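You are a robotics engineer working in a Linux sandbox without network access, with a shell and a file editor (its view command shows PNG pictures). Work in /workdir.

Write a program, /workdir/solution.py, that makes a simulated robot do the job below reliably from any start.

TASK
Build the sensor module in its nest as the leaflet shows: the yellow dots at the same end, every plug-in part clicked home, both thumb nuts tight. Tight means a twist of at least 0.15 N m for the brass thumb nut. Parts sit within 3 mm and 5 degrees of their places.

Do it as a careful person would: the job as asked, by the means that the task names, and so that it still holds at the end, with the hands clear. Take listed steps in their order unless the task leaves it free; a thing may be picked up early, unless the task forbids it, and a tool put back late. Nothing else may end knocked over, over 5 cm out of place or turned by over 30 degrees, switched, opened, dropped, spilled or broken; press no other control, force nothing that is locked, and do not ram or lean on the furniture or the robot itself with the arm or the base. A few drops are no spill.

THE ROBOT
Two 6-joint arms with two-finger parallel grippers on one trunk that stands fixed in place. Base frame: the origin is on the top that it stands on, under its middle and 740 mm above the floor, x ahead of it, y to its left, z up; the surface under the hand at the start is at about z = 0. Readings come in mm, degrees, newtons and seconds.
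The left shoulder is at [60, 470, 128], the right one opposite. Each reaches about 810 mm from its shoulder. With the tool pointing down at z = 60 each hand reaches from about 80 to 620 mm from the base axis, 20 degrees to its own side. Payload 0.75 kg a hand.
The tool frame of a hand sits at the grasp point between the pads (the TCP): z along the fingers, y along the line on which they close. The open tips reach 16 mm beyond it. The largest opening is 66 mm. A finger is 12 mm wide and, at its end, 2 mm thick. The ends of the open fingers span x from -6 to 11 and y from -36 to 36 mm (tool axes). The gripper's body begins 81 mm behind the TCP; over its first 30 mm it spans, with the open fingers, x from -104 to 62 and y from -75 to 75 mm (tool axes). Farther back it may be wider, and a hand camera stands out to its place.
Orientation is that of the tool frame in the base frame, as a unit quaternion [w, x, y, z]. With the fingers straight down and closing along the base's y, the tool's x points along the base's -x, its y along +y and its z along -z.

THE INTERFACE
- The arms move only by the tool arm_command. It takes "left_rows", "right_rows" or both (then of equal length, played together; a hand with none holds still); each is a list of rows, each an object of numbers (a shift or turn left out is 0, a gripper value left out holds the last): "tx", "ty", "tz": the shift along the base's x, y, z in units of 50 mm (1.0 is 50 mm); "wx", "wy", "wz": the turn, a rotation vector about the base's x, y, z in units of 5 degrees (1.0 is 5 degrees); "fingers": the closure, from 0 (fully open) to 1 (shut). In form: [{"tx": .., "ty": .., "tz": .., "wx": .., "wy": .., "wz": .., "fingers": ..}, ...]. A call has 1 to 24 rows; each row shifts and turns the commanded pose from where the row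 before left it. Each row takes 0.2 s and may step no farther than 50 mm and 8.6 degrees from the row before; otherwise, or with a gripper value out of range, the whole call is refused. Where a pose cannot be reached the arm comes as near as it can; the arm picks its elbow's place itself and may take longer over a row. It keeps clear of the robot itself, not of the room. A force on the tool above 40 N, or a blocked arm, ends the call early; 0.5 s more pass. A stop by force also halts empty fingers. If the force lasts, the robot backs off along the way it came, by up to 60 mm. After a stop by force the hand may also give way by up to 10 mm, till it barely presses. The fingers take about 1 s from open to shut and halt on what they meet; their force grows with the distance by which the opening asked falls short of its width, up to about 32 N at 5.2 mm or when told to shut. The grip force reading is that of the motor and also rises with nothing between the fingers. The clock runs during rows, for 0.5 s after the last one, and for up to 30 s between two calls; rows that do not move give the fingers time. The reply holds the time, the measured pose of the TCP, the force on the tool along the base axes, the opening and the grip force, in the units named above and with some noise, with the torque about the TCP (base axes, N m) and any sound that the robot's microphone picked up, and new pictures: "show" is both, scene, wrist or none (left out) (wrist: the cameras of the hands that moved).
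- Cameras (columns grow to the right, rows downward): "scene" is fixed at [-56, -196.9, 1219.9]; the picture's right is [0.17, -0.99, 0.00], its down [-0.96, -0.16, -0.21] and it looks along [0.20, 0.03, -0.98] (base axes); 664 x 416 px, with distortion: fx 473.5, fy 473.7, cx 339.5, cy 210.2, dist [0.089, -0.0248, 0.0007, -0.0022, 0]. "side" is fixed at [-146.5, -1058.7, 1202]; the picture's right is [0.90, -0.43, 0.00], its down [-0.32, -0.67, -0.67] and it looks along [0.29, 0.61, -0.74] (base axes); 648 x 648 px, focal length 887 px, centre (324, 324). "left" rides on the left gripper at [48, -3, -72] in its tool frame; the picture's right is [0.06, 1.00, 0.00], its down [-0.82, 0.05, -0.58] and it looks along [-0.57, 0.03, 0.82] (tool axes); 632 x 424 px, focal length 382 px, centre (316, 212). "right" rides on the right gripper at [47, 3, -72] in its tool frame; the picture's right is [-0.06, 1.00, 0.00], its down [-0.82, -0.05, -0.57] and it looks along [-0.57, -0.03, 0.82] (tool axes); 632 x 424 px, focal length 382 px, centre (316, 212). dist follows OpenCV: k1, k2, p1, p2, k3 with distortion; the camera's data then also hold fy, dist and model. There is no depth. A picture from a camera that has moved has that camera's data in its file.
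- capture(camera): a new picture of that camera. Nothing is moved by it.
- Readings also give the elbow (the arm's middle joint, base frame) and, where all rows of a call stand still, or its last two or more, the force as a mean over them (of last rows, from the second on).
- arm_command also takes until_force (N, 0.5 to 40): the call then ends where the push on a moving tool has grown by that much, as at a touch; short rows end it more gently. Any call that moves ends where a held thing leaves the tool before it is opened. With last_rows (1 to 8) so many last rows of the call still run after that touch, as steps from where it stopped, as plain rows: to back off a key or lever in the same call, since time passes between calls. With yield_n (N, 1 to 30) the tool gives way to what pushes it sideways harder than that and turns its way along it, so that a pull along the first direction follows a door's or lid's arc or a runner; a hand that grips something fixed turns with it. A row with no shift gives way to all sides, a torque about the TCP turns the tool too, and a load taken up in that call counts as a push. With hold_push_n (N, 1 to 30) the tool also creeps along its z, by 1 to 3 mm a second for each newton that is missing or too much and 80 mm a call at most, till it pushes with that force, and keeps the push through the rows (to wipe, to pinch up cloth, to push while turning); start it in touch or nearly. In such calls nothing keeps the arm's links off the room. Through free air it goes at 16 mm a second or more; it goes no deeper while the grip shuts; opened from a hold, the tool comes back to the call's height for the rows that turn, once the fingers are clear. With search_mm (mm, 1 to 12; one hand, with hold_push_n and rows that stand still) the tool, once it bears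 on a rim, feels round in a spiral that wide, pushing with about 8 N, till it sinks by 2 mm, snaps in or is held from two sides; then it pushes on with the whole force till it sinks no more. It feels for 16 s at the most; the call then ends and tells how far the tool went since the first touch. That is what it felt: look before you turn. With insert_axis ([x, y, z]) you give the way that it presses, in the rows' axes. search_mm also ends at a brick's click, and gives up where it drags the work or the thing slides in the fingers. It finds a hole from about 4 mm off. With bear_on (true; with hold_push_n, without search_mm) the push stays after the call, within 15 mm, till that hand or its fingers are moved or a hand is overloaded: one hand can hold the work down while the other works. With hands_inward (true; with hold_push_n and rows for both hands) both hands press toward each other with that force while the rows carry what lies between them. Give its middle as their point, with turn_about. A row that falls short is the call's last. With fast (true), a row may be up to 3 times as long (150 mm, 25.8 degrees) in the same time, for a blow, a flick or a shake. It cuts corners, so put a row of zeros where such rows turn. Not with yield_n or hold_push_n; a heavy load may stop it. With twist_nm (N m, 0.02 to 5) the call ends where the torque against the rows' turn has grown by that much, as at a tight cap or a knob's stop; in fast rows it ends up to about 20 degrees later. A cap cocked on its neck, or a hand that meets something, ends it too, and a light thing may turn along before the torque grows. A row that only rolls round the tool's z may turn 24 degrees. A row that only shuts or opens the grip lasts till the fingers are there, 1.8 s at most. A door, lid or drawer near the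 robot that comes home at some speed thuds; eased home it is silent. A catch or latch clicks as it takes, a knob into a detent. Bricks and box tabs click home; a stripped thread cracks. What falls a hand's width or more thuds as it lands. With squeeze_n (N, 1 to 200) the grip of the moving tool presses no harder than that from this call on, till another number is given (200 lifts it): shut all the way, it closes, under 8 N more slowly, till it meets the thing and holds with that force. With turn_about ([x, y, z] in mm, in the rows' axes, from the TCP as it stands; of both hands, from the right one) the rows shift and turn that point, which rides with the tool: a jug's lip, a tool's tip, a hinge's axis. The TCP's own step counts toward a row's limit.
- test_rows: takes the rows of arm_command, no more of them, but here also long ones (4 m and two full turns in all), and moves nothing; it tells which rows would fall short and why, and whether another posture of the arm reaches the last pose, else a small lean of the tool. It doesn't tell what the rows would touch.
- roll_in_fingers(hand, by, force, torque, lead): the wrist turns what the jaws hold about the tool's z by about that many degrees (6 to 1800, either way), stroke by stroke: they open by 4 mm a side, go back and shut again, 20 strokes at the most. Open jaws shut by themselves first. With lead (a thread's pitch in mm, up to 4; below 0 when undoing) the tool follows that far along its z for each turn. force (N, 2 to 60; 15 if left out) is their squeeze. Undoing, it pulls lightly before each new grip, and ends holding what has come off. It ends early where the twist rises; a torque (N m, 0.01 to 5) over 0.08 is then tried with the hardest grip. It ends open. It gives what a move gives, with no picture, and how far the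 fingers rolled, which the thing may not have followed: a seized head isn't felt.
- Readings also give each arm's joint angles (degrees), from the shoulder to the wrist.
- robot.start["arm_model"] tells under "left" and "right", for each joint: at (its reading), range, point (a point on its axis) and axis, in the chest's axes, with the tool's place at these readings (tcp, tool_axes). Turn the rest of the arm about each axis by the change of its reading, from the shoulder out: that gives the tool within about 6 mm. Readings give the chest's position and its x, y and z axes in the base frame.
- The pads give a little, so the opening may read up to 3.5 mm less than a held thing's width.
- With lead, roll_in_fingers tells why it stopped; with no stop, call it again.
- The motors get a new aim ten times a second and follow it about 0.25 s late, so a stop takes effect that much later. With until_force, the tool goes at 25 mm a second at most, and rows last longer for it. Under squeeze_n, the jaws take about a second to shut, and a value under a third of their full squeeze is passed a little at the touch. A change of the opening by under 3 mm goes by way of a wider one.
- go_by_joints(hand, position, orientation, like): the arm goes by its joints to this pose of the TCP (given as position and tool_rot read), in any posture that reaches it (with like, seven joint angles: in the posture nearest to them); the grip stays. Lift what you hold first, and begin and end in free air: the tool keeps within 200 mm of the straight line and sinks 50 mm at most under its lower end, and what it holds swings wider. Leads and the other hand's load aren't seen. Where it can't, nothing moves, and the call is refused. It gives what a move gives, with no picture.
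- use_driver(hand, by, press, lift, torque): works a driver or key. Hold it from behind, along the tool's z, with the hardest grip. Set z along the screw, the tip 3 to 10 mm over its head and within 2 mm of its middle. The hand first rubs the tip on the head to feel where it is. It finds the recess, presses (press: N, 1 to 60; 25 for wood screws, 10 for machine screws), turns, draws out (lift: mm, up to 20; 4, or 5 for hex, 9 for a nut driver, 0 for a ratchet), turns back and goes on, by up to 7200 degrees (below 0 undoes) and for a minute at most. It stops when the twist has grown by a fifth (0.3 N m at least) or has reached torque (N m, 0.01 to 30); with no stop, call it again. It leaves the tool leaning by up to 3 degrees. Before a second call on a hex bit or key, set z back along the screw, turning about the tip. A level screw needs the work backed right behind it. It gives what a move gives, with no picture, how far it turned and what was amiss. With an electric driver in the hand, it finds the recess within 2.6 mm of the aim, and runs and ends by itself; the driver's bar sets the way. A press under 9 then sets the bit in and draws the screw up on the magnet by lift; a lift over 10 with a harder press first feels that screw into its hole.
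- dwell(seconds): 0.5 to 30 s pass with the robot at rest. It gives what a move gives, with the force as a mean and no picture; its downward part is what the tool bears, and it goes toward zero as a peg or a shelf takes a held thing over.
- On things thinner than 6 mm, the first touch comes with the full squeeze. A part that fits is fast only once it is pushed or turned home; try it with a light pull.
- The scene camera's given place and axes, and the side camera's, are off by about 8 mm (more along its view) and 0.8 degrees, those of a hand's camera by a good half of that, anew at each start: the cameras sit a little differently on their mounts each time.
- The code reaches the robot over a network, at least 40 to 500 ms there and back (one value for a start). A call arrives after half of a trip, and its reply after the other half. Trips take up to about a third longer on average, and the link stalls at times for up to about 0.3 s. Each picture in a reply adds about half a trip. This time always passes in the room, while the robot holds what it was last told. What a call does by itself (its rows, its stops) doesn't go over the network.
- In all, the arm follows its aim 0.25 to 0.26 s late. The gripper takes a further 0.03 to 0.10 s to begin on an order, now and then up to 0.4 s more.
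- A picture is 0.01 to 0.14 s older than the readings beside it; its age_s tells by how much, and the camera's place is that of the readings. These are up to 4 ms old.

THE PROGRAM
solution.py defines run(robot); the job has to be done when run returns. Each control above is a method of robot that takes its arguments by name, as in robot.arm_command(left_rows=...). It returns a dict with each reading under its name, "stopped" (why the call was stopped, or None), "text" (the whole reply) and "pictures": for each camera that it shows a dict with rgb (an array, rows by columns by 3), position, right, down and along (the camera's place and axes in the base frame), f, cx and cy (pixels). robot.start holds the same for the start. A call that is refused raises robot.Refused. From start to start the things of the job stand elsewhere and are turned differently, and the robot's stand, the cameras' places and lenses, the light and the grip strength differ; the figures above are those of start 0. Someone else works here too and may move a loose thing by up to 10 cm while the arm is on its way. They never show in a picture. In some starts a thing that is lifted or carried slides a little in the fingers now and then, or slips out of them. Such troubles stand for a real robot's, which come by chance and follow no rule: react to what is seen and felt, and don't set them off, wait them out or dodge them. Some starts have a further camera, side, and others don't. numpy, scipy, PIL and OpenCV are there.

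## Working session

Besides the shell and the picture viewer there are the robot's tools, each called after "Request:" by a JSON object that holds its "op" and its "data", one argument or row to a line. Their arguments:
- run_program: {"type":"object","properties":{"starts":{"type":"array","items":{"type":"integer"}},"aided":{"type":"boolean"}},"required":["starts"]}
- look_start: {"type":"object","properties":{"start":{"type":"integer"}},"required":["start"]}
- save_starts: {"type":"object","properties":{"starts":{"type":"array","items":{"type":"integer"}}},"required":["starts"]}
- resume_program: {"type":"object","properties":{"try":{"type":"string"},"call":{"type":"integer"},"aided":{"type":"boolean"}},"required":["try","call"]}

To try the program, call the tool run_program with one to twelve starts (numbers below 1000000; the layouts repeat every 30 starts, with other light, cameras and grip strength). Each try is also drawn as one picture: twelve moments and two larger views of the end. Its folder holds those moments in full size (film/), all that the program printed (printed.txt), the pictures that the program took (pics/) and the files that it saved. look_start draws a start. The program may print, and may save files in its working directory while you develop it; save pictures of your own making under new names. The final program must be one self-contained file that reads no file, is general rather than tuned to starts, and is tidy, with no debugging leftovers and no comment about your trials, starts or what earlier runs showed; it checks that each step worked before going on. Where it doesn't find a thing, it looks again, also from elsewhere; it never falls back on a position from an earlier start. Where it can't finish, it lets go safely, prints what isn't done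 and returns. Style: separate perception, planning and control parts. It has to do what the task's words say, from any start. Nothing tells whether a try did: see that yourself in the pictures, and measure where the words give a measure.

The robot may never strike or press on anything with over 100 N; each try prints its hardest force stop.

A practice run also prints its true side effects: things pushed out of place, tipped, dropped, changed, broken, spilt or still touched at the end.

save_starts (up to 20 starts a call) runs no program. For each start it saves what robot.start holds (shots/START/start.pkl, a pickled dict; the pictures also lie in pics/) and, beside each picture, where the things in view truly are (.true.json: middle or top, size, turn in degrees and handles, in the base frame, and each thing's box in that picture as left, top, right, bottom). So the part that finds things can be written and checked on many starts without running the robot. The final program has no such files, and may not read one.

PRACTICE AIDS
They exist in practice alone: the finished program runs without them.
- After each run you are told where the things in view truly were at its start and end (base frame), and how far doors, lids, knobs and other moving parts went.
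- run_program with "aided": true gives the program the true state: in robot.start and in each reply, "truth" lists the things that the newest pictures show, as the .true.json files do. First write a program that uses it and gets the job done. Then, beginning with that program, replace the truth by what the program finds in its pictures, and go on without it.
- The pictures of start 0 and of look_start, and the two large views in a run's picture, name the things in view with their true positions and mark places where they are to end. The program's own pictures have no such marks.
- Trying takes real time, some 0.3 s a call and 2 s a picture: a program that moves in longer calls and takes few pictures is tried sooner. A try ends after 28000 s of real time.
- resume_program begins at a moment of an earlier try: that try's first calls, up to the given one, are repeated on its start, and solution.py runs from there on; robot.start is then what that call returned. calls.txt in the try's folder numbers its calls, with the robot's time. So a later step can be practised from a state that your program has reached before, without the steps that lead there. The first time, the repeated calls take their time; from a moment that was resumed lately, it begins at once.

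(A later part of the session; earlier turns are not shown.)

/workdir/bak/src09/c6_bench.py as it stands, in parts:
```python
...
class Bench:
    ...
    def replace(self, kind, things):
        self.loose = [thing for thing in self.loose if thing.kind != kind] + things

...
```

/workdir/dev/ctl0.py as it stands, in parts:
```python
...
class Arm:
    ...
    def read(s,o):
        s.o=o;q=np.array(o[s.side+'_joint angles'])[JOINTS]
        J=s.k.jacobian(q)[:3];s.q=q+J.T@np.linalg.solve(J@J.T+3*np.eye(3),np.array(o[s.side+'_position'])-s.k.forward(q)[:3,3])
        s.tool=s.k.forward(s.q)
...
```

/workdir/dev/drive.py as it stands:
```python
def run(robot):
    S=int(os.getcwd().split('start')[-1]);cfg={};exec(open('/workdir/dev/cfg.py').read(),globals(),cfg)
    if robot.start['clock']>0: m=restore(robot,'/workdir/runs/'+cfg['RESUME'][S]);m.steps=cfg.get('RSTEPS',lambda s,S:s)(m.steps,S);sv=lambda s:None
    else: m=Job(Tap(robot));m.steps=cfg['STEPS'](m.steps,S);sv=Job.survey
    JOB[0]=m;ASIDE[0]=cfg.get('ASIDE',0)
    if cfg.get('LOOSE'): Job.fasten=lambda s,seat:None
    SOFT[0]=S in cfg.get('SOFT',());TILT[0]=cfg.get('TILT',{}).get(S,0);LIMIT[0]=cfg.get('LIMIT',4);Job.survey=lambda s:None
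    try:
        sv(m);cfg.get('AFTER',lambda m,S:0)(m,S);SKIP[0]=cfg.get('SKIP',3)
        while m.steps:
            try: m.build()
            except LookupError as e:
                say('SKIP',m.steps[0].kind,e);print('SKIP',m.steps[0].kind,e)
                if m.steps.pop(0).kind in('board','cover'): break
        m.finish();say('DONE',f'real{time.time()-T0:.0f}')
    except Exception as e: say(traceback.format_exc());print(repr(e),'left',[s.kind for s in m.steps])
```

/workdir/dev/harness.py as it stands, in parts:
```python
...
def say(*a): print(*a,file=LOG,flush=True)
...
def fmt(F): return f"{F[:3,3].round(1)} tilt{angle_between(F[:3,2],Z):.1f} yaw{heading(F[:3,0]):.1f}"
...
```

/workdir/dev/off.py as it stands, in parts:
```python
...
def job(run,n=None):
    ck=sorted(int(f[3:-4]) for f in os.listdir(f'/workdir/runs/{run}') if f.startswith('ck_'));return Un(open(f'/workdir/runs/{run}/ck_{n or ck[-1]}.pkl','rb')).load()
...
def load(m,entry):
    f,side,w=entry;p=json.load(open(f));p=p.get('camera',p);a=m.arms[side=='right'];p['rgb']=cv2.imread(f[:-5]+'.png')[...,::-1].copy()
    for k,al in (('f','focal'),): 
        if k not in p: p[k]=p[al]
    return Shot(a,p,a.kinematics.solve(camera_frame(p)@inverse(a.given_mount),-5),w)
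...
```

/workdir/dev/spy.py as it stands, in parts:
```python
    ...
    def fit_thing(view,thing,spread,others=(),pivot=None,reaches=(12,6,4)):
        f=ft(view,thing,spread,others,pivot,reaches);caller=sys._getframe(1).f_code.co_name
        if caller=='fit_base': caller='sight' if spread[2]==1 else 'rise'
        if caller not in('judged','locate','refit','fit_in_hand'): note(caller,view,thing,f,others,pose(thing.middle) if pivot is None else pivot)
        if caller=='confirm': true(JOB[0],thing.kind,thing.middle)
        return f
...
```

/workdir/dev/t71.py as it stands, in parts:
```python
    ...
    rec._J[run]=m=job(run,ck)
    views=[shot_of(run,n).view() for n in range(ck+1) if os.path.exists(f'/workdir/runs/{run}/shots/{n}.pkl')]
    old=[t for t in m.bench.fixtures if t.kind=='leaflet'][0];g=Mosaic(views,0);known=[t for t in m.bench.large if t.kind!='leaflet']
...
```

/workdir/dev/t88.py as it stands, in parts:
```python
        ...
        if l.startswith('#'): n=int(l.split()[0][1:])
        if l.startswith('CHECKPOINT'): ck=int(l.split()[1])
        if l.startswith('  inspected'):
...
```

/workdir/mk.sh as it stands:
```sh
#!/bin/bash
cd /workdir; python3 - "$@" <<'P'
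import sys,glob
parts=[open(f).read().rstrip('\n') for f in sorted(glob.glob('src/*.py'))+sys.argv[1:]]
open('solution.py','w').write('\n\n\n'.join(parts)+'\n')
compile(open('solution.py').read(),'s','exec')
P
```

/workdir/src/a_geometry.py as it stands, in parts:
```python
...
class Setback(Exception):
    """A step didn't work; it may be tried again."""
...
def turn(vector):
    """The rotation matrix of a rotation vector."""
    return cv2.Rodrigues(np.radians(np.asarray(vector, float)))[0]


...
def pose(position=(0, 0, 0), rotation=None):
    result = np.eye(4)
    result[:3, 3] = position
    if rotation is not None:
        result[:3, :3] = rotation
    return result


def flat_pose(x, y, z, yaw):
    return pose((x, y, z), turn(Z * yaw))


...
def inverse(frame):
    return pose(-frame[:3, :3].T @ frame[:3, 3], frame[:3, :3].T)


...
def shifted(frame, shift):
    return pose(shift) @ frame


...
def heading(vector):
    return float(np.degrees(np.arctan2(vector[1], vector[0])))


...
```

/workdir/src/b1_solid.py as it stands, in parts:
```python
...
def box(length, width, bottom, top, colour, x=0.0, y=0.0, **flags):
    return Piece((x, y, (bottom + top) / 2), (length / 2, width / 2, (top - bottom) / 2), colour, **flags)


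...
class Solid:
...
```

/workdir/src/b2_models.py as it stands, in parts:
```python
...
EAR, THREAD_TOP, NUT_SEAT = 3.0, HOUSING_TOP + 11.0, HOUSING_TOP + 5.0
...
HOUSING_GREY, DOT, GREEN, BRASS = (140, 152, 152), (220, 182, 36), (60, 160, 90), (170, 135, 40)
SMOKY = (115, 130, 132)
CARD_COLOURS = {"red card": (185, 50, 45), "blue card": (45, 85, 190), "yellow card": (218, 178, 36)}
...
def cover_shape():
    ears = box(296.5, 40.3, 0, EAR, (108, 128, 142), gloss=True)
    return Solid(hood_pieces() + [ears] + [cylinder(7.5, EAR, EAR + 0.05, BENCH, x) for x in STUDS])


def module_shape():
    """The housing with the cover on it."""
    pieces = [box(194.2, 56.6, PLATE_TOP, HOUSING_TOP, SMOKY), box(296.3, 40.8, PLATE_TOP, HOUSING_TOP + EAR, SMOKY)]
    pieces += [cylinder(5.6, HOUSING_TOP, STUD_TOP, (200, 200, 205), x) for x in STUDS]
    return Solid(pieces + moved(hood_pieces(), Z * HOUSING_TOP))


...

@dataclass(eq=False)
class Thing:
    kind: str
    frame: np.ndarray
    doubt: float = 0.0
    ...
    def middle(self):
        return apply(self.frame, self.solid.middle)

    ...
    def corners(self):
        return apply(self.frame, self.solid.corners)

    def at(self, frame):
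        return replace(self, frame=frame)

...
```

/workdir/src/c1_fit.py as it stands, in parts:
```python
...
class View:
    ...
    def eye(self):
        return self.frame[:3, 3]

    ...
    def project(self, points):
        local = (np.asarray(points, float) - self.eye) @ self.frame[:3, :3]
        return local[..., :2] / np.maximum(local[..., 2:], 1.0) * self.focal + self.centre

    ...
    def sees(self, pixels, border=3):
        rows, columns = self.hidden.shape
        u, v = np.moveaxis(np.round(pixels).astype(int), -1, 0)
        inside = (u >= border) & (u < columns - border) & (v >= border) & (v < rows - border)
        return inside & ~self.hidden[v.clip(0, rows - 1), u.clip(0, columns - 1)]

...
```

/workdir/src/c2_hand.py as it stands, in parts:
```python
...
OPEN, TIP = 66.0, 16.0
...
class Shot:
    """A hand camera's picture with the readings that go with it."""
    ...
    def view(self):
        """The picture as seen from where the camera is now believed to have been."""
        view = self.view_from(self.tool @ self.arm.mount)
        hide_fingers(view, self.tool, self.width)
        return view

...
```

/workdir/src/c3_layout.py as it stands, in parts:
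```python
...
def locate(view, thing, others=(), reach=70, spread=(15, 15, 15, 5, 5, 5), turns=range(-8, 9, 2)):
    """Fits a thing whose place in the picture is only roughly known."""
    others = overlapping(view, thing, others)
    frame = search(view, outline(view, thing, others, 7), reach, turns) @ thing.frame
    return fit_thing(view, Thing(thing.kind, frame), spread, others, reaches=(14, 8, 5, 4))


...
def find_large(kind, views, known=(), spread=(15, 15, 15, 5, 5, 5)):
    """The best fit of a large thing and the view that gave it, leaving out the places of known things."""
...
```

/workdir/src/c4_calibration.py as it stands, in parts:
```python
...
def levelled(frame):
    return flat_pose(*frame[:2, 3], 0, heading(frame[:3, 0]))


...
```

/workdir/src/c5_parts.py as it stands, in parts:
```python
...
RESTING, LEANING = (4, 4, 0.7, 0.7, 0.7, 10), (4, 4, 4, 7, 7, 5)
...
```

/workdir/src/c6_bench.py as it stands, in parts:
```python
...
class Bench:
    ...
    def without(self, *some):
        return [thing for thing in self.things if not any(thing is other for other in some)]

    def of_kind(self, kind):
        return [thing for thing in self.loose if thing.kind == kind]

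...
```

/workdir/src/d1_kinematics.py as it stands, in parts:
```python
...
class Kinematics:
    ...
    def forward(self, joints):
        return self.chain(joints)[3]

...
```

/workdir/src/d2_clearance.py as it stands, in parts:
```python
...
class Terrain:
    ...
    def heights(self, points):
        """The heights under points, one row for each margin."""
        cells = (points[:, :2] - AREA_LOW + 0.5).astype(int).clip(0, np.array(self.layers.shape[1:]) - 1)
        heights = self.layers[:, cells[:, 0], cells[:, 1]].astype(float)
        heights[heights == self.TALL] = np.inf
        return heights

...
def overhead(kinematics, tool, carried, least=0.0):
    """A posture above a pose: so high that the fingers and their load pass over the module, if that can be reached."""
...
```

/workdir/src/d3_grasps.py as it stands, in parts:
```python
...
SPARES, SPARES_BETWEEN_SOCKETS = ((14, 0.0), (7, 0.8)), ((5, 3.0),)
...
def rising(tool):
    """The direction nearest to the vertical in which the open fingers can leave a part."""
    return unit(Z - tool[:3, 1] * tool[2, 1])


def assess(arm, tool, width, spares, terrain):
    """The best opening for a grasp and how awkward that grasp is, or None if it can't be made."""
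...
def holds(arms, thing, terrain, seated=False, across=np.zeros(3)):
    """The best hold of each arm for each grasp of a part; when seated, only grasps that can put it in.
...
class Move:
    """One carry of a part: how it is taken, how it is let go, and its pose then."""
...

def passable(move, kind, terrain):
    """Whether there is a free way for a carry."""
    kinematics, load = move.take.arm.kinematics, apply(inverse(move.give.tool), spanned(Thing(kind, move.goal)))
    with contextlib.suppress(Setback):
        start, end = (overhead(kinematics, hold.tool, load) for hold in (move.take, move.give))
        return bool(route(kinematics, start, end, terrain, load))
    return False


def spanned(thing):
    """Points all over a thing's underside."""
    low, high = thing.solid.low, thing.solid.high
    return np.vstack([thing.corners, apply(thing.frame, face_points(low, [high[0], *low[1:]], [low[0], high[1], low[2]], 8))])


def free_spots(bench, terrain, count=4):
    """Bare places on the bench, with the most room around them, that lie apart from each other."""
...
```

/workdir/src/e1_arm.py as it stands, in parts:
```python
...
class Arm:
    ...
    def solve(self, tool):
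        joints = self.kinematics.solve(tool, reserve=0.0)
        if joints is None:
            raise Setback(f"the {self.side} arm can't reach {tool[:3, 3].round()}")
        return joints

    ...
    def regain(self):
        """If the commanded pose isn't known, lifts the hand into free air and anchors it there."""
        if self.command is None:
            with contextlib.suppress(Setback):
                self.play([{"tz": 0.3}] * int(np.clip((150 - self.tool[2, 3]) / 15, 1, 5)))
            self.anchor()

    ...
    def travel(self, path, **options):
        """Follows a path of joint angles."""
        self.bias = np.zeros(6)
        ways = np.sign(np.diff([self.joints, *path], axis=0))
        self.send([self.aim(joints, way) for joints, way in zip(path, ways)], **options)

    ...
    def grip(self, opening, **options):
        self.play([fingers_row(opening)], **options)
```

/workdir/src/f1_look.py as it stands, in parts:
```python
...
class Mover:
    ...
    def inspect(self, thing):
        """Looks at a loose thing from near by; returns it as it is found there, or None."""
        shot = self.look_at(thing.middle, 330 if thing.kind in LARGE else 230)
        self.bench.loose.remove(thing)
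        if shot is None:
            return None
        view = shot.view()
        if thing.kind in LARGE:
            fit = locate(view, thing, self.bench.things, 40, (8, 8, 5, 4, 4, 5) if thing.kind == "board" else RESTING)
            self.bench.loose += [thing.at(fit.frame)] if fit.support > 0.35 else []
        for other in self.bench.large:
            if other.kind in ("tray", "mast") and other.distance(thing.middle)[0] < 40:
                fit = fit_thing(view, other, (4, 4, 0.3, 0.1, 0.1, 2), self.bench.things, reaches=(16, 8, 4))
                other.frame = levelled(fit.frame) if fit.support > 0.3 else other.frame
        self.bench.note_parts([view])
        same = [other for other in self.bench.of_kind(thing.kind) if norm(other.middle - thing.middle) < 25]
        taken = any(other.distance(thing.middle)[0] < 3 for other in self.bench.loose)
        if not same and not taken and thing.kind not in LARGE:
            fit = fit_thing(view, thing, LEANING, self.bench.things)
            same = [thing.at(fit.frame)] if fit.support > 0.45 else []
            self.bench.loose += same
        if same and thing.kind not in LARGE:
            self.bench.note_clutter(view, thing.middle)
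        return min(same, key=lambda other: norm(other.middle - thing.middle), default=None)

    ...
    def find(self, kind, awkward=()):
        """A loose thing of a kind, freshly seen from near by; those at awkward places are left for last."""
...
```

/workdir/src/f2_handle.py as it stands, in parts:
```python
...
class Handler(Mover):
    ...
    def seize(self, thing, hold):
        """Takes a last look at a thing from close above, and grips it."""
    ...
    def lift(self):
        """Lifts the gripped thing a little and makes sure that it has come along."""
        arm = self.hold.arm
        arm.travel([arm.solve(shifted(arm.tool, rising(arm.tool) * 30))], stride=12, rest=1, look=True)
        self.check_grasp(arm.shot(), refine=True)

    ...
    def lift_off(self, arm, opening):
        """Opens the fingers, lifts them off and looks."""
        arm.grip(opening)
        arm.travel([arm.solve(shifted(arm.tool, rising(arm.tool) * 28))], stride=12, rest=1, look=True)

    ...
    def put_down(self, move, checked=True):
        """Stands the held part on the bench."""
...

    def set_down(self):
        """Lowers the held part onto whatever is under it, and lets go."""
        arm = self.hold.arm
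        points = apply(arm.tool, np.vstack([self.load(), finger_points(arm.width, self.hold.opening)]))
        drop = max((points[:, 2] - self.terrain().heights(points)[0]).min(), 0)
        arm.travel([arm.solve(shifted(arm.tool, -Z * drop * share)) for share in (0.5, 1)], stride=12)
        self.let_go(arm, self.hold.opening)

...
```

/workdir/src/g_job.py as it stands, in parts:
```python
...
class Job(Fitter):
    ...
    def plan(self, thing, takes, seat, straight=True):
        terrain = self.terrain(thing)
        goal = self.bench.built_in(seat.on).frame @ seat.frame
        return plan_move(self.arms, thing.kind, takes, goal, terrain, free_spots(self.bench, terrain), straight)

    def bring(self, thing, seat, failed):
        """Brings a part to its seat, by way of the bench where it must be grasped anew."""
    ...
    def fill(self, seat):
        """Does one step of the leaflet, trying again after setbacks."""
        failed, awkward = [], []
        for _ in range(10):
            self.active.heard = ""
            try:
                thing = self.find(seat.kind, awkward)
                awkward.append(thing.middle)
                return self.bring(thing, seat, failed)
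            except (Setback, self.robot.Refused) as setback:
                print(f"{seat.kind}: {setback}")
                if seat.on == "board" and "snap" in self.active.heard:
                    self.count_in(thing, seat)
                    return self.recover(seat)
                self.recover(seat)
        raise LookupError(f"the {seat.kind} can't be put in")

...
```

View /workdir/pics/m1.png

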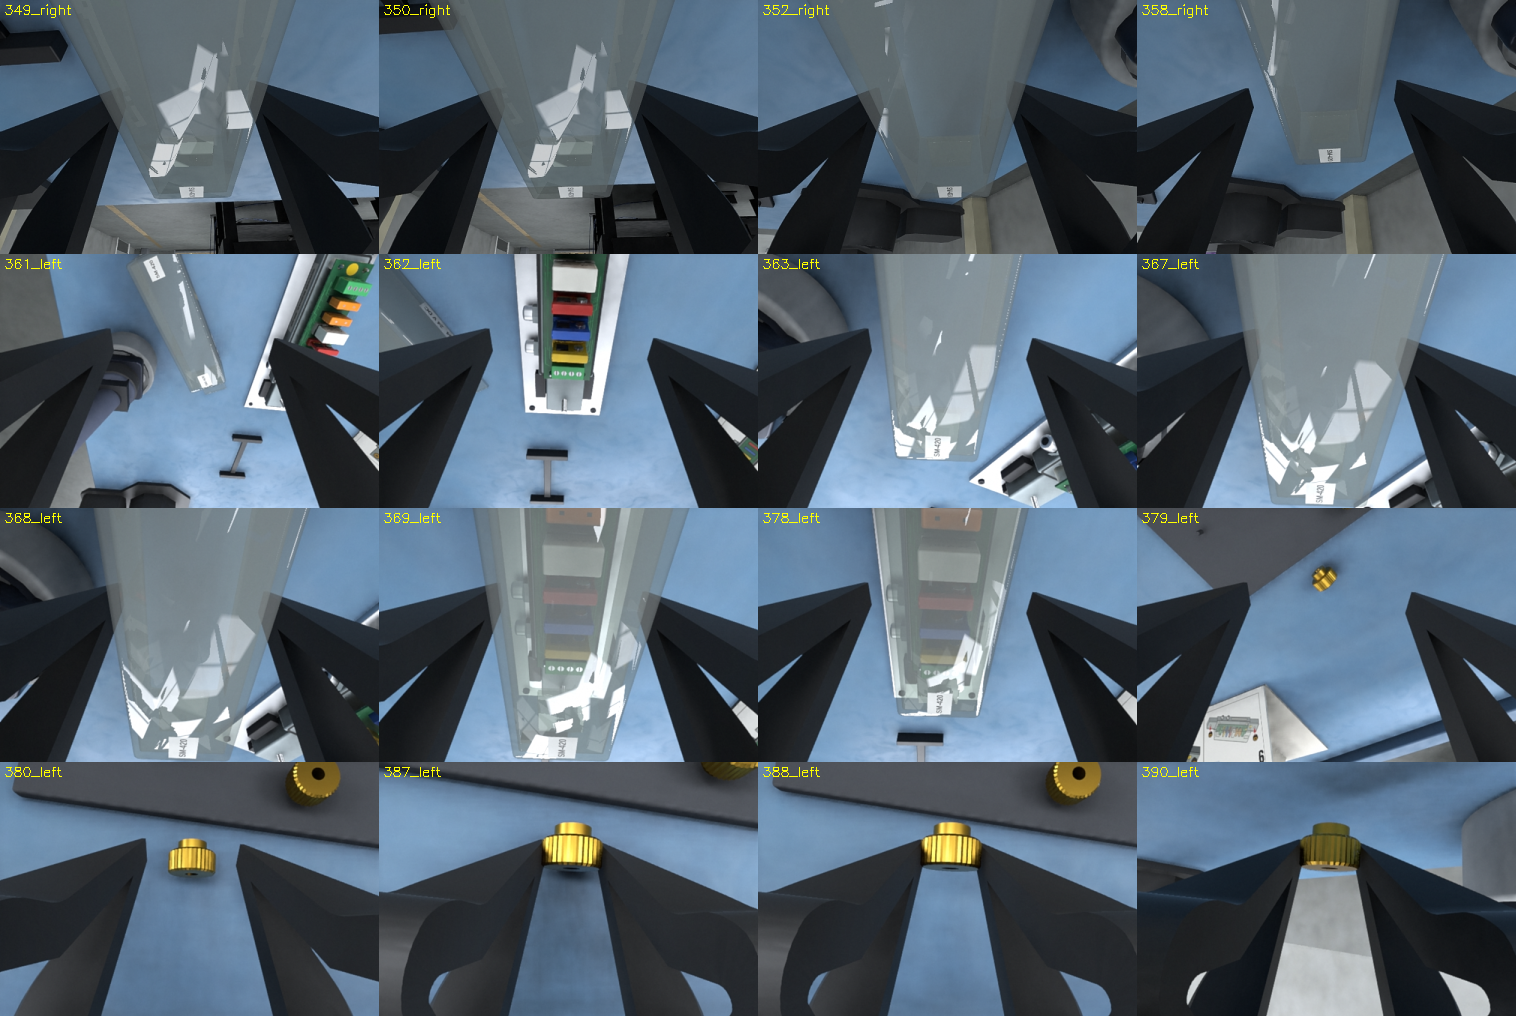

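```bash
cd /workdir && cat dev/off.py; sed -n 203,243p src/d3_grasps.py; grep -n -A4 'def levelled' src/*.py; grep -n '^RESTING\|^LEANING' src/*.py; grep -n -A16 'def fit_in_hand' src/*.py; grep -n -A48 '^def fit_thing' src/c1_fit.py; sed -n 20,58p src/d2_clearance.py
```

```text
from lib import *
import os,re,json
_c=os.getcwd();os.chdir('/tmp');exec(open('/workdir/dev/harness.py').read());os.chdir(_c)
def job(run,n=None):
    ck=sorted(int(f[3:-4]) for f in os.listdir(f'/workdir/runs/{run}') if f.startswith('ck_'));return Un(open(f'/workdir/runs/{run}/ck_{n or ck[-1]}.pkl','rb')).load()
def shots(run,m):
    "call number -> Shot"
    W={int(a):float(b) for a,b in re.findall(r'^#(\d+) .*? w ([\d.]+) F',open(f'/workdir/runs/{run}/log.txt').read(),re.M)};out={}
    for f in sorted(glob.glob(f'/workdir/runs/{run}/pics/*_left.json')+glob.glob(f'/workdir/runs/{run}/pics/*_right.json')):
        n,side=os.path.basename(f)[:-5].split('_');n=int(n);out[n]=(f,side,W.get(n,66))
    return out
def load(m,entry):
    f,side,w=entry;p=json.load(open(f));p=p.get('camera',p);a=m.arms[side=='right'];p['rgb']=cv2.imread(f[:-5]+'.png')[...,::-1].copy()
    for k,al in (('f','focal'),): 
        if k not in p: p[k]=p[al]
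    return Shot(a,p,a.kinematics.solve(camera_frame(p)@inverse(a.given_mount),-5),w)
def _ss(s,d): s.__dict__.update(d);s.solid=d.get('solid') or SHAPES[s.kind]
Thing.__setstate__=_ss

def link(takes, gives):
    """The cheapest pair of holds with the same grasp: cost, hold to take and hold to give."""
    pairs = [(takes[key].cost + gives[key].cost, takes[key], gives[key]) for key in takes if key in gives]
    return min(pairs, key=lambda pair: pair[0], default=(np.inf, None, None))


@dataclass
class Move:
    """One carry of a part: how it is taken, how it is let go, and its pose then."""
    take: Hold
    give: Hold
    goal: np.ndarray
    final: bool


def plan_move(arms, kind, takes, seat, terrain, spots, straight=True):
    """The next carry on a part's way to its seat: straight there, or to the bench for a better grasp."""
    seats = holds(arms, Thing(kind, seat), terrain, seated=True)
    cost, take, give = link(takes, seats) if straight else (np.inf, None, None)
    plans = [(cost, Move(take, give, seat, True))]
    stages = []
    turns = [entry for entry in resting_turns(kind) if entry[2] < 3]
    for level, rests in enumerate((turns[:1], turns[1:]) if kind not in LARGE else (turns[:1],)):
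        if min(plan[0] for plan in plans) < 5 + 14 * level + 4 * (kind == "fuse"):
            break
        for (rotation, period, _), spot in itertools.product(rests, spots):
            for yaw in range(0, 360 if kind == "board" else period, 30):
                frame = resting(kind, turn(Z * yaw) @ rotation, *spot, 0.0)
                if terrain.heights(spanned(Thing(kind, frame)))[3].max() == 0:
                    gives = holds(arms, Thing(kind, frame), terrain)
                    stages.append((link(gives, seats)[0] + 4, gives, frame))
        useful = sorted(stages, key=lambda stage: stage[0])[:30]
        for rest, gives, frame in stages:
            rest = min([rest] + [link(gives, onward)[0] + 4 + later for later, onward, _ in useful])
            cost, take, give = link(takes, gives)
            plans.append((cost + (rest if straight else min(rest, 50)), Move(take, give, frame, False)))
    for cost, move in sorted(plans, key=lambda plan: plan[0])[:12]:
        if np.isfinite(cost) and passable(move, kind, terrain):
            return move
    raise Setback(f"no grasp brings the {kind} to its place")
src/c4_calibration.py:5:def levelled(frame):
src/c4_calibration.py-6-    return flat_pose(*frame[:2, 3], 0, heading(frame[:3, 0]))
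src/c4_calibration.py-7-
src/c4_calibration.py-8-
src/c4_calibration.py-9-class Calibration:
src/c5_parts.py:124:RESTING, LEANING = (4, 4, 0.7, 0.7, 0.7, 10), (4, 4, 4, 7, 7, 5)
src/c5b_held.py:51:def fit_in_hand(shot, thing, others):
src/c5b_held.py-52-    """Refines a held thing's pose; with a large one, the picture also tells whether it has slid or turned."""
src/c5b_held.py-53-    pivot, view = shot.tool @ pose(PAD), shot.view() if thing.kind in LARGE else shot.grip_view()
src/c5b_held.py-54-    fast = fit_thing(view, thing, HELD_FAST, others, pivot, (8, 5, 4))
src/c5b_held.py-55-    slid = fit_thing(view, thing, SLID, others, pivot, (24, 12, 6, 4)) if thing.kind in LARGE else fast
src/c5b_held.py-56-    return slid if slid.support > fast.support + 0.07 else fast
src/c5b_held.py-57-
src/c5b_held.py-58-
src/c5b_held.py-59-def lean_in_socket(view, thing, others):
src/c5b_held.py-60-    """How a plugged-in part is seen to lean: the angle about its own y from the pose that it should have."""
src/c5b_held.py-61-    fit = fit_thing(view, thing, (0.3, 0.3, 0.6, 1.5, 6, 1), others, thing.frame @ pose(Z * NOSE / 2))
src/c5b_held.py-62-    return turn_vector(thing.frame[:3, :3].T @ fit.frame[:3, :3])[1] if fit.support > 0.25 else 0.0
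182:def fit_thing(view, thing, spread, others=(), pivot=None, reaches=(12, 6, 4)):
183-    others = overlapping(view, thing, others)
184-    return align(view, lambda at, spacing: outline(view, thing.at(at), others, spacing), thing.frame,
185-                 spread, pose(thing.middle) if pivot is None else pivot, reaches)
186-
187-
188-def search(view, line, reach, turns=(0,)):
189-    """The swing about the eye that brings an outline, up to `reach` pixels off, onto the picture."""
190-    if len(line.points) < 8:
191-        return np.eye(4)
192-    shrink = 3
193-    span = reach // shrink + 1
194-    small = cv2.resize(view.smooth, None, fx=1 / shrink, fy=1 / shrink, interpolation=cv2.INTER_AREA)
195-    small = contrast(cv2.GaussianBlur(small, (0, 0), 0.8), 0.0)
196-    slopes = 3 * np.concatenate(np.gradient(small, axis=(1, 0)), 2)
197-    slopes[cv2.resize(view.hidden.astype(np.uint8), slopes.shape[1::-1]) > 0] = 0
198-    pad = 2 * span + 20
199-    slopes = np.pad(slopes, ((pad, pad), (pad, pad), (0, 0)))
200-    chosen = slice(None, None, len(line.points) // 250 + 1)
201-    steps = line.steps[chosen] / (line.steps[chosen] ** 2).sum(1, keepdims=True)
202-    middle = line.pixels.mean(0)
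203-    best = -1.0, np.zeros(2), 0.0
204-    for angle in turns:
205-        spin = turn(Z * angle)[:2, :2]
206-        cells = np.round(((line.pixels[chosen] - middle) @ spin.T + middle - 1) / shrink).astype(int) + pad
207-        score = np.zeros((2 * span + 1, 2 * span + 1), np.float32)
208-        for (u, v), normal, step in zip(cells, line.normals[chosen] @ spin.T, steps):
209-            window = slopes[v - span:v + span + 1, u - span:u + span + 1]
210-            if window.shape[:2] == score.shape:
211-                score += (window @ np.outer(normal, step).ravel().astype(np.float32)).clip(0, 0.7)
212-        if score.max() > best[0]:
213-            best = score.max(), (np.array(np.unravel_index(score.argmax(), score.shape))[::-1] - span) * shrink, angle
214-    was, now = unit(view.rays(middle)), unit(view.rays(middle + best[1]))
215-    return pose(view.eye, swing(was, now) @ turn(was * best[2])) @ pose(-view.eye)
    face_points((-45, -45, -200), (-45, 45, -200), (45, -45, -200), 45)])
CORE_POINTS = np.array(list(itertools.product((-15, 15), (-46, -23, 0, 23, 46), (-39, -115))))


@functools.lru_cache(maxsize=None)
def finger_points(width, opening):
    """Points on the fingers in all places between two openings, in the tool frame."""
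    points = []
    for side, back in itertools.product((1, -1), (0, 3, 7, 12, 18, 26, 36, 50, 66)):
        inner, outer = finger_corners(width, side, back), finger_corners(opening, side, back)
        points.append(face_points(inner[0], inner[2], outer[1], 3.5 + back / 6))
    return np.concatenate(points)


class Terrain:
    """How high things stand over each square millimetre, as they are and widened by some margins."""

    MARGINS = (0, 2, 4, 7, 11, 16)
    TALL = 255

    def __init__(self, things, unknown=None):
        heights = np.zeros((AREA_HIGH - AREA_LOW).astype(int), np.uint8)
        hulls = [apply(thing.frame, hull) for thing in things for hull in thing.solid.hulls]
        for hull in sorted(hulls, key=lambda hull: hull[:, 2].max()):
            corners = np.round(4 * (hull[:, :2] - AREA_LOW)[:, ::-1]).astype(np.int32)
            cv2.fillConvexPoly(heights, cv2.convexHull(corners), round(min(hull[:, 2].max(), self.TALL)), shift=2)
        if unknown is not None:
            heights = np.maximum(heights, cv2.resize(unknown, heights.shape[::-1], interpolation=cv2.INTER_NEAREST))
        layers = [heights]
        for more in np.diff(self.MARGINS):
            layers.append(cv2.dilate(layers[-1], cv2.getStructuringElement(cv2.MORPH_ELLIPSE, (2 * more + 1,) * 2)))
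        self.layers = np.array(layers)

    def heights(self, points):
        """The heights under points, one row for each margin."""
        cells = (points[:, :2] - AREA_LOW + 0.5).astype(int).clip(0, np.array(self.layers.shape[1:]) - 1)
        heights = self.layers[:, cells[:, 0], cells[:, 1]].astype(float)
        heights[heights == self.TALL] = np.inf
        return heights
```

```bash
cd /workdir && python - <<'EOF'
def sub(p,a,b):
    s=open(p).read(); assert a in s,(p,a); open(p,'w').write(s.replace(a,b))
sub('src/b2_models.py',"SMOKY = (115, 130, 132)","SMOKY, SHEER = (115, 130, 132), (108, 128, 142)")
sub('src/b2_models.py',"box(296.5, 40.3, 0, EAR, (108, 128, 142), gloss=True)","box(296.5, 40.3, 0, EAR, SHEER, gloss=True)")
sub('src/b2_models.py','''def module_shape():''','''def toppled_cover_shape(width, height, ear_width, ear_bottom, ear_top, ear_y):
    ears = [box(51, ear_width, ear_bottom, ear_top, SHEER, x, ear_y, gloss=True) for x in (-122.7, 122.7)]
    return Solid([box(194.2, width, 0, height, SMOKY, gloss=True), *ears])


def module_shape():''')
sub('src/b2_models.py','''

@dataclass(eq=False)
class Thing:''','''# on its side, the cover is open toward +y
ON_SIDE, ON_BACK = toppled_cover_shape(55, 57.4, EAR, 8.5, 48.9, 26), toppled_cover_shape(57.4, 55, 40.3, 52, 55, 0)


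@dataclass(eq=False)
class Thing:''')
sub('src/c3_layout.py',"fit_thing(view, Thing(thing.kind, frame), spread","fit_thing(view, thing.at(frame), spread")
s=open('src/c5_parts.py').read().rstrip('\n')
s+='''


def toppled(thing):
    return thing.solid in (ON_SIDE, ON_BACK)


def attitudes(cover):
    """The cover at its place: upright, on either side and on its back."""
    place = flat_pose(*cover.middle[:2], 0, heading(cover.frame[:3, 0]))
    return [Thing("cover", place @ flat_pose(0, 0, 0, yaw), solid=solid)
            for solid, yaw in ((None, 0), (ON_SIDE, 0), (ON_SIDE, 180), (ON_BACK, 0))]


def relocate(view, thing, others):
    """The board or the cover as a near view shows it, or None."""
    options, spread = (attitudes(thing), RESTING) if thing.kind == "cover" else ([thing], (8, 8, 5, 4, 4, 5))
    fits = [(locate(view, option, others, 40, spread), option) for option in options]
    fit, option = max(fits, key=lambda pair: pair[0].support - 0.04 * toppled(pair[1]))
    return option.at(fit.frame) if fit.support > 0.35 else None
'''
open('src/c5_parts.py','w').write(s)
sub('src/f1_look.py','''            fit = locate(view, thing, self.bench.things, 40, (8, 8, 5, 4, 4, 5) if thing.kind == "board" else RESTING)
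            self.bench.loose += [thing.at(fit.frame)] if fit.support > 0.35 else []
''','''            found = relocate(view, thing, self.bench.things)
            self.bench.loose += [found] if found else []
''')
sub('src/d3_grasps.py','''def passable(move, kind, terrain):''','''def plan_turn(arms, cover, terrain, spots):
    """A carry that tilts the toppled cover past its balance on a lower edge, and the pose in which it then comes to rest."""
    width, plans = np.ptp(cover.solid.corners[:, 1]), []
    takes = [replace(take, width=width) for take in holds(arms, cover, terrain).values()]
    for spot, yaw in itertools.product([cover.middle[:2], *spots], range(0, 360, 20)):
        rest = flat_pose(*spot, 0, yaw)
        if any(terrain.heights(spanned(Thing("cover", rest @ pose(Y * aside))))[3].any() for aside in (-30, 5)):
            continue
        goal = rest @ pose(-28 * Y, turn(X * -62)) @ pose(-28 * Y)
        for take in takes:
            give = replace(take, tool=goal @ inverse(cover.frame) @ take.tool)
            verdict = assess(give.arm, give.tool, width, SPARES[:1], terrain)
            if verdict and give.arm.kinematics.solve(shifted(give.tool, rising(give.tool) * 60)) is not None:
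                plans.append((take.cost + verdict[1], Move(take, give, goal, False), rest))
    for _, move, rest in sorted(plans, key=lambda plan: plan[0])[:30]:
        if passable(move, "cover", terrain):
            return move, rest
    raise Setback("the cover has toppled, and there is no room to turn it over")


def passable(move, kind, terrain):''')
sub('src/f2_handle.py','''    def set_down(self):''','''    def turn_over(self, cover):
        """Stands the toppled cover on an edge and draws the fingers away, so that it tips a quarter turn toward upright."""
        terrain = self.terrain(cover)
        move, rest = plan_turn(self.arms, cover, terrain, free_spots(self.bench, terrain))
        self.seize(cover, move.take)
        self.lift()
        self.put_down(move, checked=False).frame = rest
        self.lift_off(move.give.arm, OPEN)

    def set_down(self):''')
sub('src/g_job.py','''                return self.bring(thing, seat, failed)
''','''                if not toppled(thing):
                    return self.bring(thing, seat, failed)
                self.turn_over(thing)
''')
EOF
sed -n 1,40p src/c2_hand.py | grep -n -A12 'class Shot' ; grep -n -A28 '^class Shot' src/c2_hand.py; cat dev/lib.py | head; grep -l 'inspected cover' runs/0[234]*/log.txt | wc -l
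```

```text
59:class Shot:
60-    """A hand camera's picture with the readings that go with it."""
61-
62-    def __init__(self, arm, picture, reading, width):
63-        self.arm, self.picture, self.reading, self.width = arm, picture, reading, width
64-
65-    @property
66-    def tool(self):
67-        return self.arm.kinematics.forward(self.reading + self.arm.offsets)
68-
69-    def view_from(self, frame):
70-        picture, gain = self.picture, self.arm.gain
71-        clipped = ((picture["rgb"].astype(np.float32) - 236) / 14).clip(0, 1)
72-        glare = clipped * clipped[..., :1] * (235 - 255 * gain).clip(0)
73-        return View(picture["rgb"] * gain + glare, frame, picture["f"], (picture["cx"], picture["cy"]))
74-
75-    def view(self):
76-        """The picture as seen from where the camera is now believed to have been."""
77-        view = self.view_from(self.tool @ self.arm.mount)
78-        hide_fingers(view, self.tool, self.width)
79-        return view
80-
81-    def grip_view(self):
82-        """The view for a small part between the fingers, which they can't hide."""
83-        view = self.view()
84-        view.hidden, view.backdrop = view.backdrop, view.hidden
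85-        return view
86-
87-
import sys,glob,pickle,time
sys.path.insert(0,'/workdir');sys.path.insert(0,'/workdir/dev')
for _f in sorted(glob.glob('/workdir/src/*.py')): exec(compile(open(_f).read(),_f,'exec'))
from data import *
from mont import mont
np.set_printoptions(suppress=True,linewidth=200,precision=2)
def qR(q): return Rotation.from_quat(np.roll(q,-1)).as_matrix()
def camframe(p): return pose(p['position'],Rotation.from_matrix(np.array([p['right'],p['down'],p['along']]).T).as_matrix())
def toolpose(o,side): return pose(o[side+'_position'],qR(o[side+'_tool_rot']))
def draw(view,lines,scale=2,crop=None,flip=True):
83
```

```bash
cd /workdir/dev && cat > t94.py <<'EOF'
from off import *
def sup(view,cover,others):
    return [round(locate(view,o,others,40,RESTING).support,2) for o in attitudes(cover)]
part=int(sys.argv[1])
if part==0:
  for run,ck,n0,truth in (('045_start115','046_start115',414,(482,-369,149)),('045_start116','046_start116',360,(545,-320,125))):
    m=job(ck);cover=m.bench.of_kind('cover')[0];others=m.bench.without(cover)
    for f in sorted(glob.glob(f'/workdir/runs/{run}/pics/*_right.json')):
        n=int(os.path.basename(f)[:3])
        if n<n0: continue
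        sh=load(m,(f,'right',66));v=sh.view()
        if v.eye[2]<250 or not v.sees(v.project(np.array([[*truth[:2],28]])),30)[0]: continue
        fit,_=find_large('cover',[v],[o for o in m.bench.large if o.kind!='cover'],(15,15,2,.5,.5,5))
        c=Thing('cover',levelled(fit.frame))
        print(run,n,round(fit.support,2),fmt(c.frame),sup(v,c,others),flush=True)
else:
  logs=sorted(glob.glob('/workdir/runs/03[0146]*/log.txt')+glob.glob('/workdir/runs/046*/log.txt'))
  for L in logs:
    run=L.split('/')[-2];txt=open(L).read().splitlines();ck=n=None
    for l in txt:
        if l.startswith('CHECKPOINT'): ck=int(l.split()[1])
        if l.startswith('#'): n=int(l[1:].split()[0]);side='left' if l.split()[3]=='l' else 'right'
        if 'inspected cover' in l:
            try:
                m=job(run,ck);o=pickle.load(open(f'/workdir/runs/{run}/shots/{n}.pkl','rb'));p=o['pictures'][side];p['rgb']=cv2.imdecode(p['rgb'],1)
                a=m.arms[side=='right'];a.take(o);v=Shot(a,p,a.reading,66).view();cover=m.bench.of_kind('cover')[0]
                print(run,n,sup(v,cover,m.bench.without(cover)),flush=True)
            except Exception as e: print(run,'err',repr(e)[:60])
            break
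EOF
(timeout 500 python t94.py 0 > /tmp/a0.txt 2>&1 &); timeout 500 python t94.py 1 2>&1 | cut -c1-60 | paste - - ; sleep 5; cat /tmp/a0.txt
```

```text
030_start13 394 [0.6, 0.39, 0.42, 0.39]	030_start16 318 [0.64, 0.53, 0.53, 0.5]
030_start17 338 [0.63, 0.54, 0.55, 0.5]	030_start20 443 [0.67, 0.51, 0.5, 0.6]
030_start21 267 [0.53, 0.33, 0.37, 0.38]	030_start26 296 [0.58, 0.46, 0.48, 0.47]
030_start5 344 [0.66, 0.45, 0.43, 0.63]	030_start6 337 [0.58, 0.43, 0.41, 0.42]
030_start7 280 [0.57, 0.48, 0.38, 0.4]	031_start39 285 [0.28, 0.21, 0.21, 0.26]
031_start43 296 [0.58, 0.35, 0.37, 0.36]	031_start47 364 [0.62, 0.53, 0.53, 0.48]
031_start50 331 [0.62, 0.5, 0.51, 0.46]	031_start58 335 [0.6, 0.56, 0.55, 0.54]
034_start37 282 [0.52, 0.43, 0.36, 0.36]	034_start41 326 [0.64, 0.49, 0.51, 0.55]
034_start44 311 [0.62, 0.53, 0.41, 0.42]	034_start45 353 [0.57, 0.43, 0.45, 0.43]
034_start46 277 [0.6, 0.49, 0.49, 0.48]	034_start48 285 [0.61, 0.46, 0.49, 0.53]
034_start51 262 [0.58, 0.37, 0.39, 0.4]	034_start53 313 [0.6, 0.51, 0.51, 0.5]
034_start54 324 [0.64, 0.45, 0.55, 0.46]	036_start60 379 [0.6, 0.44, 0.48, 0.44]
036_start61 372 [0.54, 0.42, 0.44, 0.38]	036_start63 339 [0.64, 0.48, 0.5, 0.48]
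036_start64 297 [0.67, 0.48, 0.46, 0.58]	036_start65 368 [0.68, 0.49, 0.47, 0.59]
036_start66 344 [0.63, 0.48, 0.47, 0.47]	036_start69 284 [0.6, 0.59, 0.43, 0.49]
036_start70 343 [0.58, 0.45, 0.47, 0.41]	036_start71 296 [0.65, 0.5, 0.53, 0.54]
036_start72 303 [0.55, 0.34, 0.41, 0.36]	036_start76 303 [0.65, 0.53, 0.53, 0.52]
036_start98 365 [0.6, 0.53, 0.43, 0.44]	046_start115 30 [0.58, 0.47, 0.47, 0.44]
046_start116 30 [0.58, 0.46, 0.4, 0.38]	046_start55 30 [0.53, 0.44, 0.45, 0.41]
046_start56 30 [0.62, 0.57, 0.46, 0.47]	
045_start115 418 0.41 [ 517.6 -323.6    0. ] tilt0.0 yaw149.1 [0.42, 0.53, 0.37, 0.29]
045_start115 419 0.34 [ 526.3 -335.2    0. ] tilt0.0 yaw151.5 [0.33, 0.6, 0.4, 0.33]
045_start115 420 0.4 [ 523.8 -330.8    0. ] tilt0.0 yaw150.9 [0.46, 0.63, 0.45, 0.44]
045_start115 428 0.41 [ 519.2 -327.4    0. ] tilt0.0 yaw149.2 [0.44, 0.59, 0.41, 0.38]
045_start115 440 0.42 [ 528.9 -330.9    0. ] tilt0.0 yaw148.5 [0.42, 0.62, 0.41, 0.42]
045_start115 444 0.47 [ 492.2 -371.     0. ] tilt0.0 yaw149.3 [0.56, 0.75, 0.61, 0.53]
045_start115 445 0.46 [ 487.  -363.2    0. ] tilt0.0 yaw150.3 [0.5, 0.67, 0.53, 0.53]
045_start115 446 0.4 [ 482.4 -369.5    0. ] tilt0.0 yaw149.2 [0.39, 0.63, 0.4, 0.34]
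045_start115 448 0.44 [ 477.8 -352.5    0. ] tilt0.0 yaw149.4 [0.44, 0.62, 0.4, 0.42]
045_start115 449 0.39 [ 486.1 -357.     0. ] tilt0.0 yaw148.9 [0.39, 0.61, 0.41, 0.37]
045_start115 458 0.61 [ 490. -367.    0.] tilt0.0 yaw150.2 [0.63, 0.79, 0.72, 0.59]
045_start115 468 0.41 [ 484.5 -358.1    0. ] tilt0.0 yaw150.6 [0.41, 0.61, 0.48, 0.42]
045_start115 478 0.41 [ 484.4 -358.6    0. ] tilt0.0 yaw150.5 [0.41, 0.61, 0.47, 0.42]
045_start115 489 0.41 [ 486.4 -358.2    0. ] tilt0.0 yaw148.7 [0.41, 0.62, 0.4, 0.4]
045_start115 500 0.58 [ 471.8 -353.6    0. ] tilt0.0 yaw149.5 [0.58, 0.74, 0.68, 0.53]
```

```bash
cd /workdir && cat /tmp/a0.txt | grep 116; sed -i 's/pair\[0\].support - 0.04 \* toppled/pair[0].support - 0.05 * toppled/' src/c5_parts.py && cat > dev/cfg.py <<'EOF'
RESUME={}
STEPS=lambda s,S:[x for x in s if x.kind=='cover']
LIMIT=4
SKIP=4
def AFTER(m,S):
    g=globals();rl=g['relocate'];pt=g['plan_turn']
    def relocate(view,thing,others):
        if thing.kind=='cover': say('  SUPPORTS',[round(locate(view,o,others,40,RESTING).support,2) for o in attitudes(thing)])
        return rl(view,thing,others)
    def plan_turn(*a):
        t=time.process_time();mv,rest=pt(*a);say('  TURN',mv.take.key,fmt(rest),'joints',mv.give.arm.solve(mv.give.tool).round(),f'cpu{time.process_time()-t:.1f}');return mv,rest
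    g['relocate']=relocate;g['plan_turn']=plan_turn
    c=m.find('cover')
    if S%3==2:
        take=min(holds(m.arms,c,m.terrain(c)).values(),key=lambda h:h.cost);m.seize(c,take);m.lift();a=take.arm
        up=a.kinematics.forward(overhead(a.kinematics,a.tool,m.load()));a.travel([a.solve(up)])
        for ang in (45,-45,35,-35):
            j=a.kinematics.solve(pose(up[:3,3],turn(c.frame[:3,0]*ang)@up[:3,:3]))
            if j is not None: a.travel([j]);break
        with contextlib.suppress(Setback): a.grip(OPEN)
        m.held=None;c.frame=levelled(c.frame);c.light=1.0;m.bench.loose.append(c);a.regain();say('DROPPED')
        return
    m.turn_over(c)
    if S%3==1:
        c=m.find('cover');c.frame=c.frame@flat_pose(0,0,0,180);c.solid=toppled_cover_shape(55,57.4,EAR,8.5,48.9,-26);m.turn_over(c)
    say('TOPPLED')
EOF
./mk.sh dev/harness.py dev/spy.py dev/drive.py
```

```text
045_start116 363 0.42 [ 568.9 -296.9    0. ] tilt0.0 yaw121.7 [0.41, 0.53, 0.49, 0.37]
045_start116 364 0.37 [ 567.3 -298.2    0. ] tilt0.0 yaw124.7 [0.37, 0.54, 0.4, 0.36]
045_start116 366 0.4 [ 566.1 -300.1    0. ] tilt0.0 yaw122.4 [0.4, 0.58, 0.44, 0.35]
045_start116 373 0.51 [ 567.7 -305.3    0. ] tilt0.0 yaw122.4 [0.54, 0.69, 0.56, 0.51]
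045_start116 380 0.57 [ 565.2 -306.7    0. ] tilt0.0 yaw122.0 [0.55, 0.75, 0.69, 0.5]
045_start116 389 0.56 [ 565.1 -306.2    0. ] tilt0.0 yaw122.0 [0.64, 0.75, 0.66, 0.66]
045_start116 397 0.58 [ 563.3 -306.9    0. ] tilt0.0 yaw121.9 [0.56, 0.76, 0.7, 0.5]
045_start116 405 0.61 [ 562.  -306.4    0. ] tilt0.0 yaw122.0 [0.65, 0.78, 0.71, 0.62]
045_start116 414 0.61 [ 561.  -306.8    0. ] tilt0.0 yaw122.0 [0.66, 0.77, 0.7, 0.62]
045_start116 424 0.38 [ 545.8 -273.7    0. ] tilt0.0 yaw121.0 [0.36, 0.46, 0.43, 0.33]
045_start116 425 0.36 [ 538.5 -262.9    0. ] tilt0.0 yaw121.6 [0.37, 0.44, 0.41, 0.28]
```

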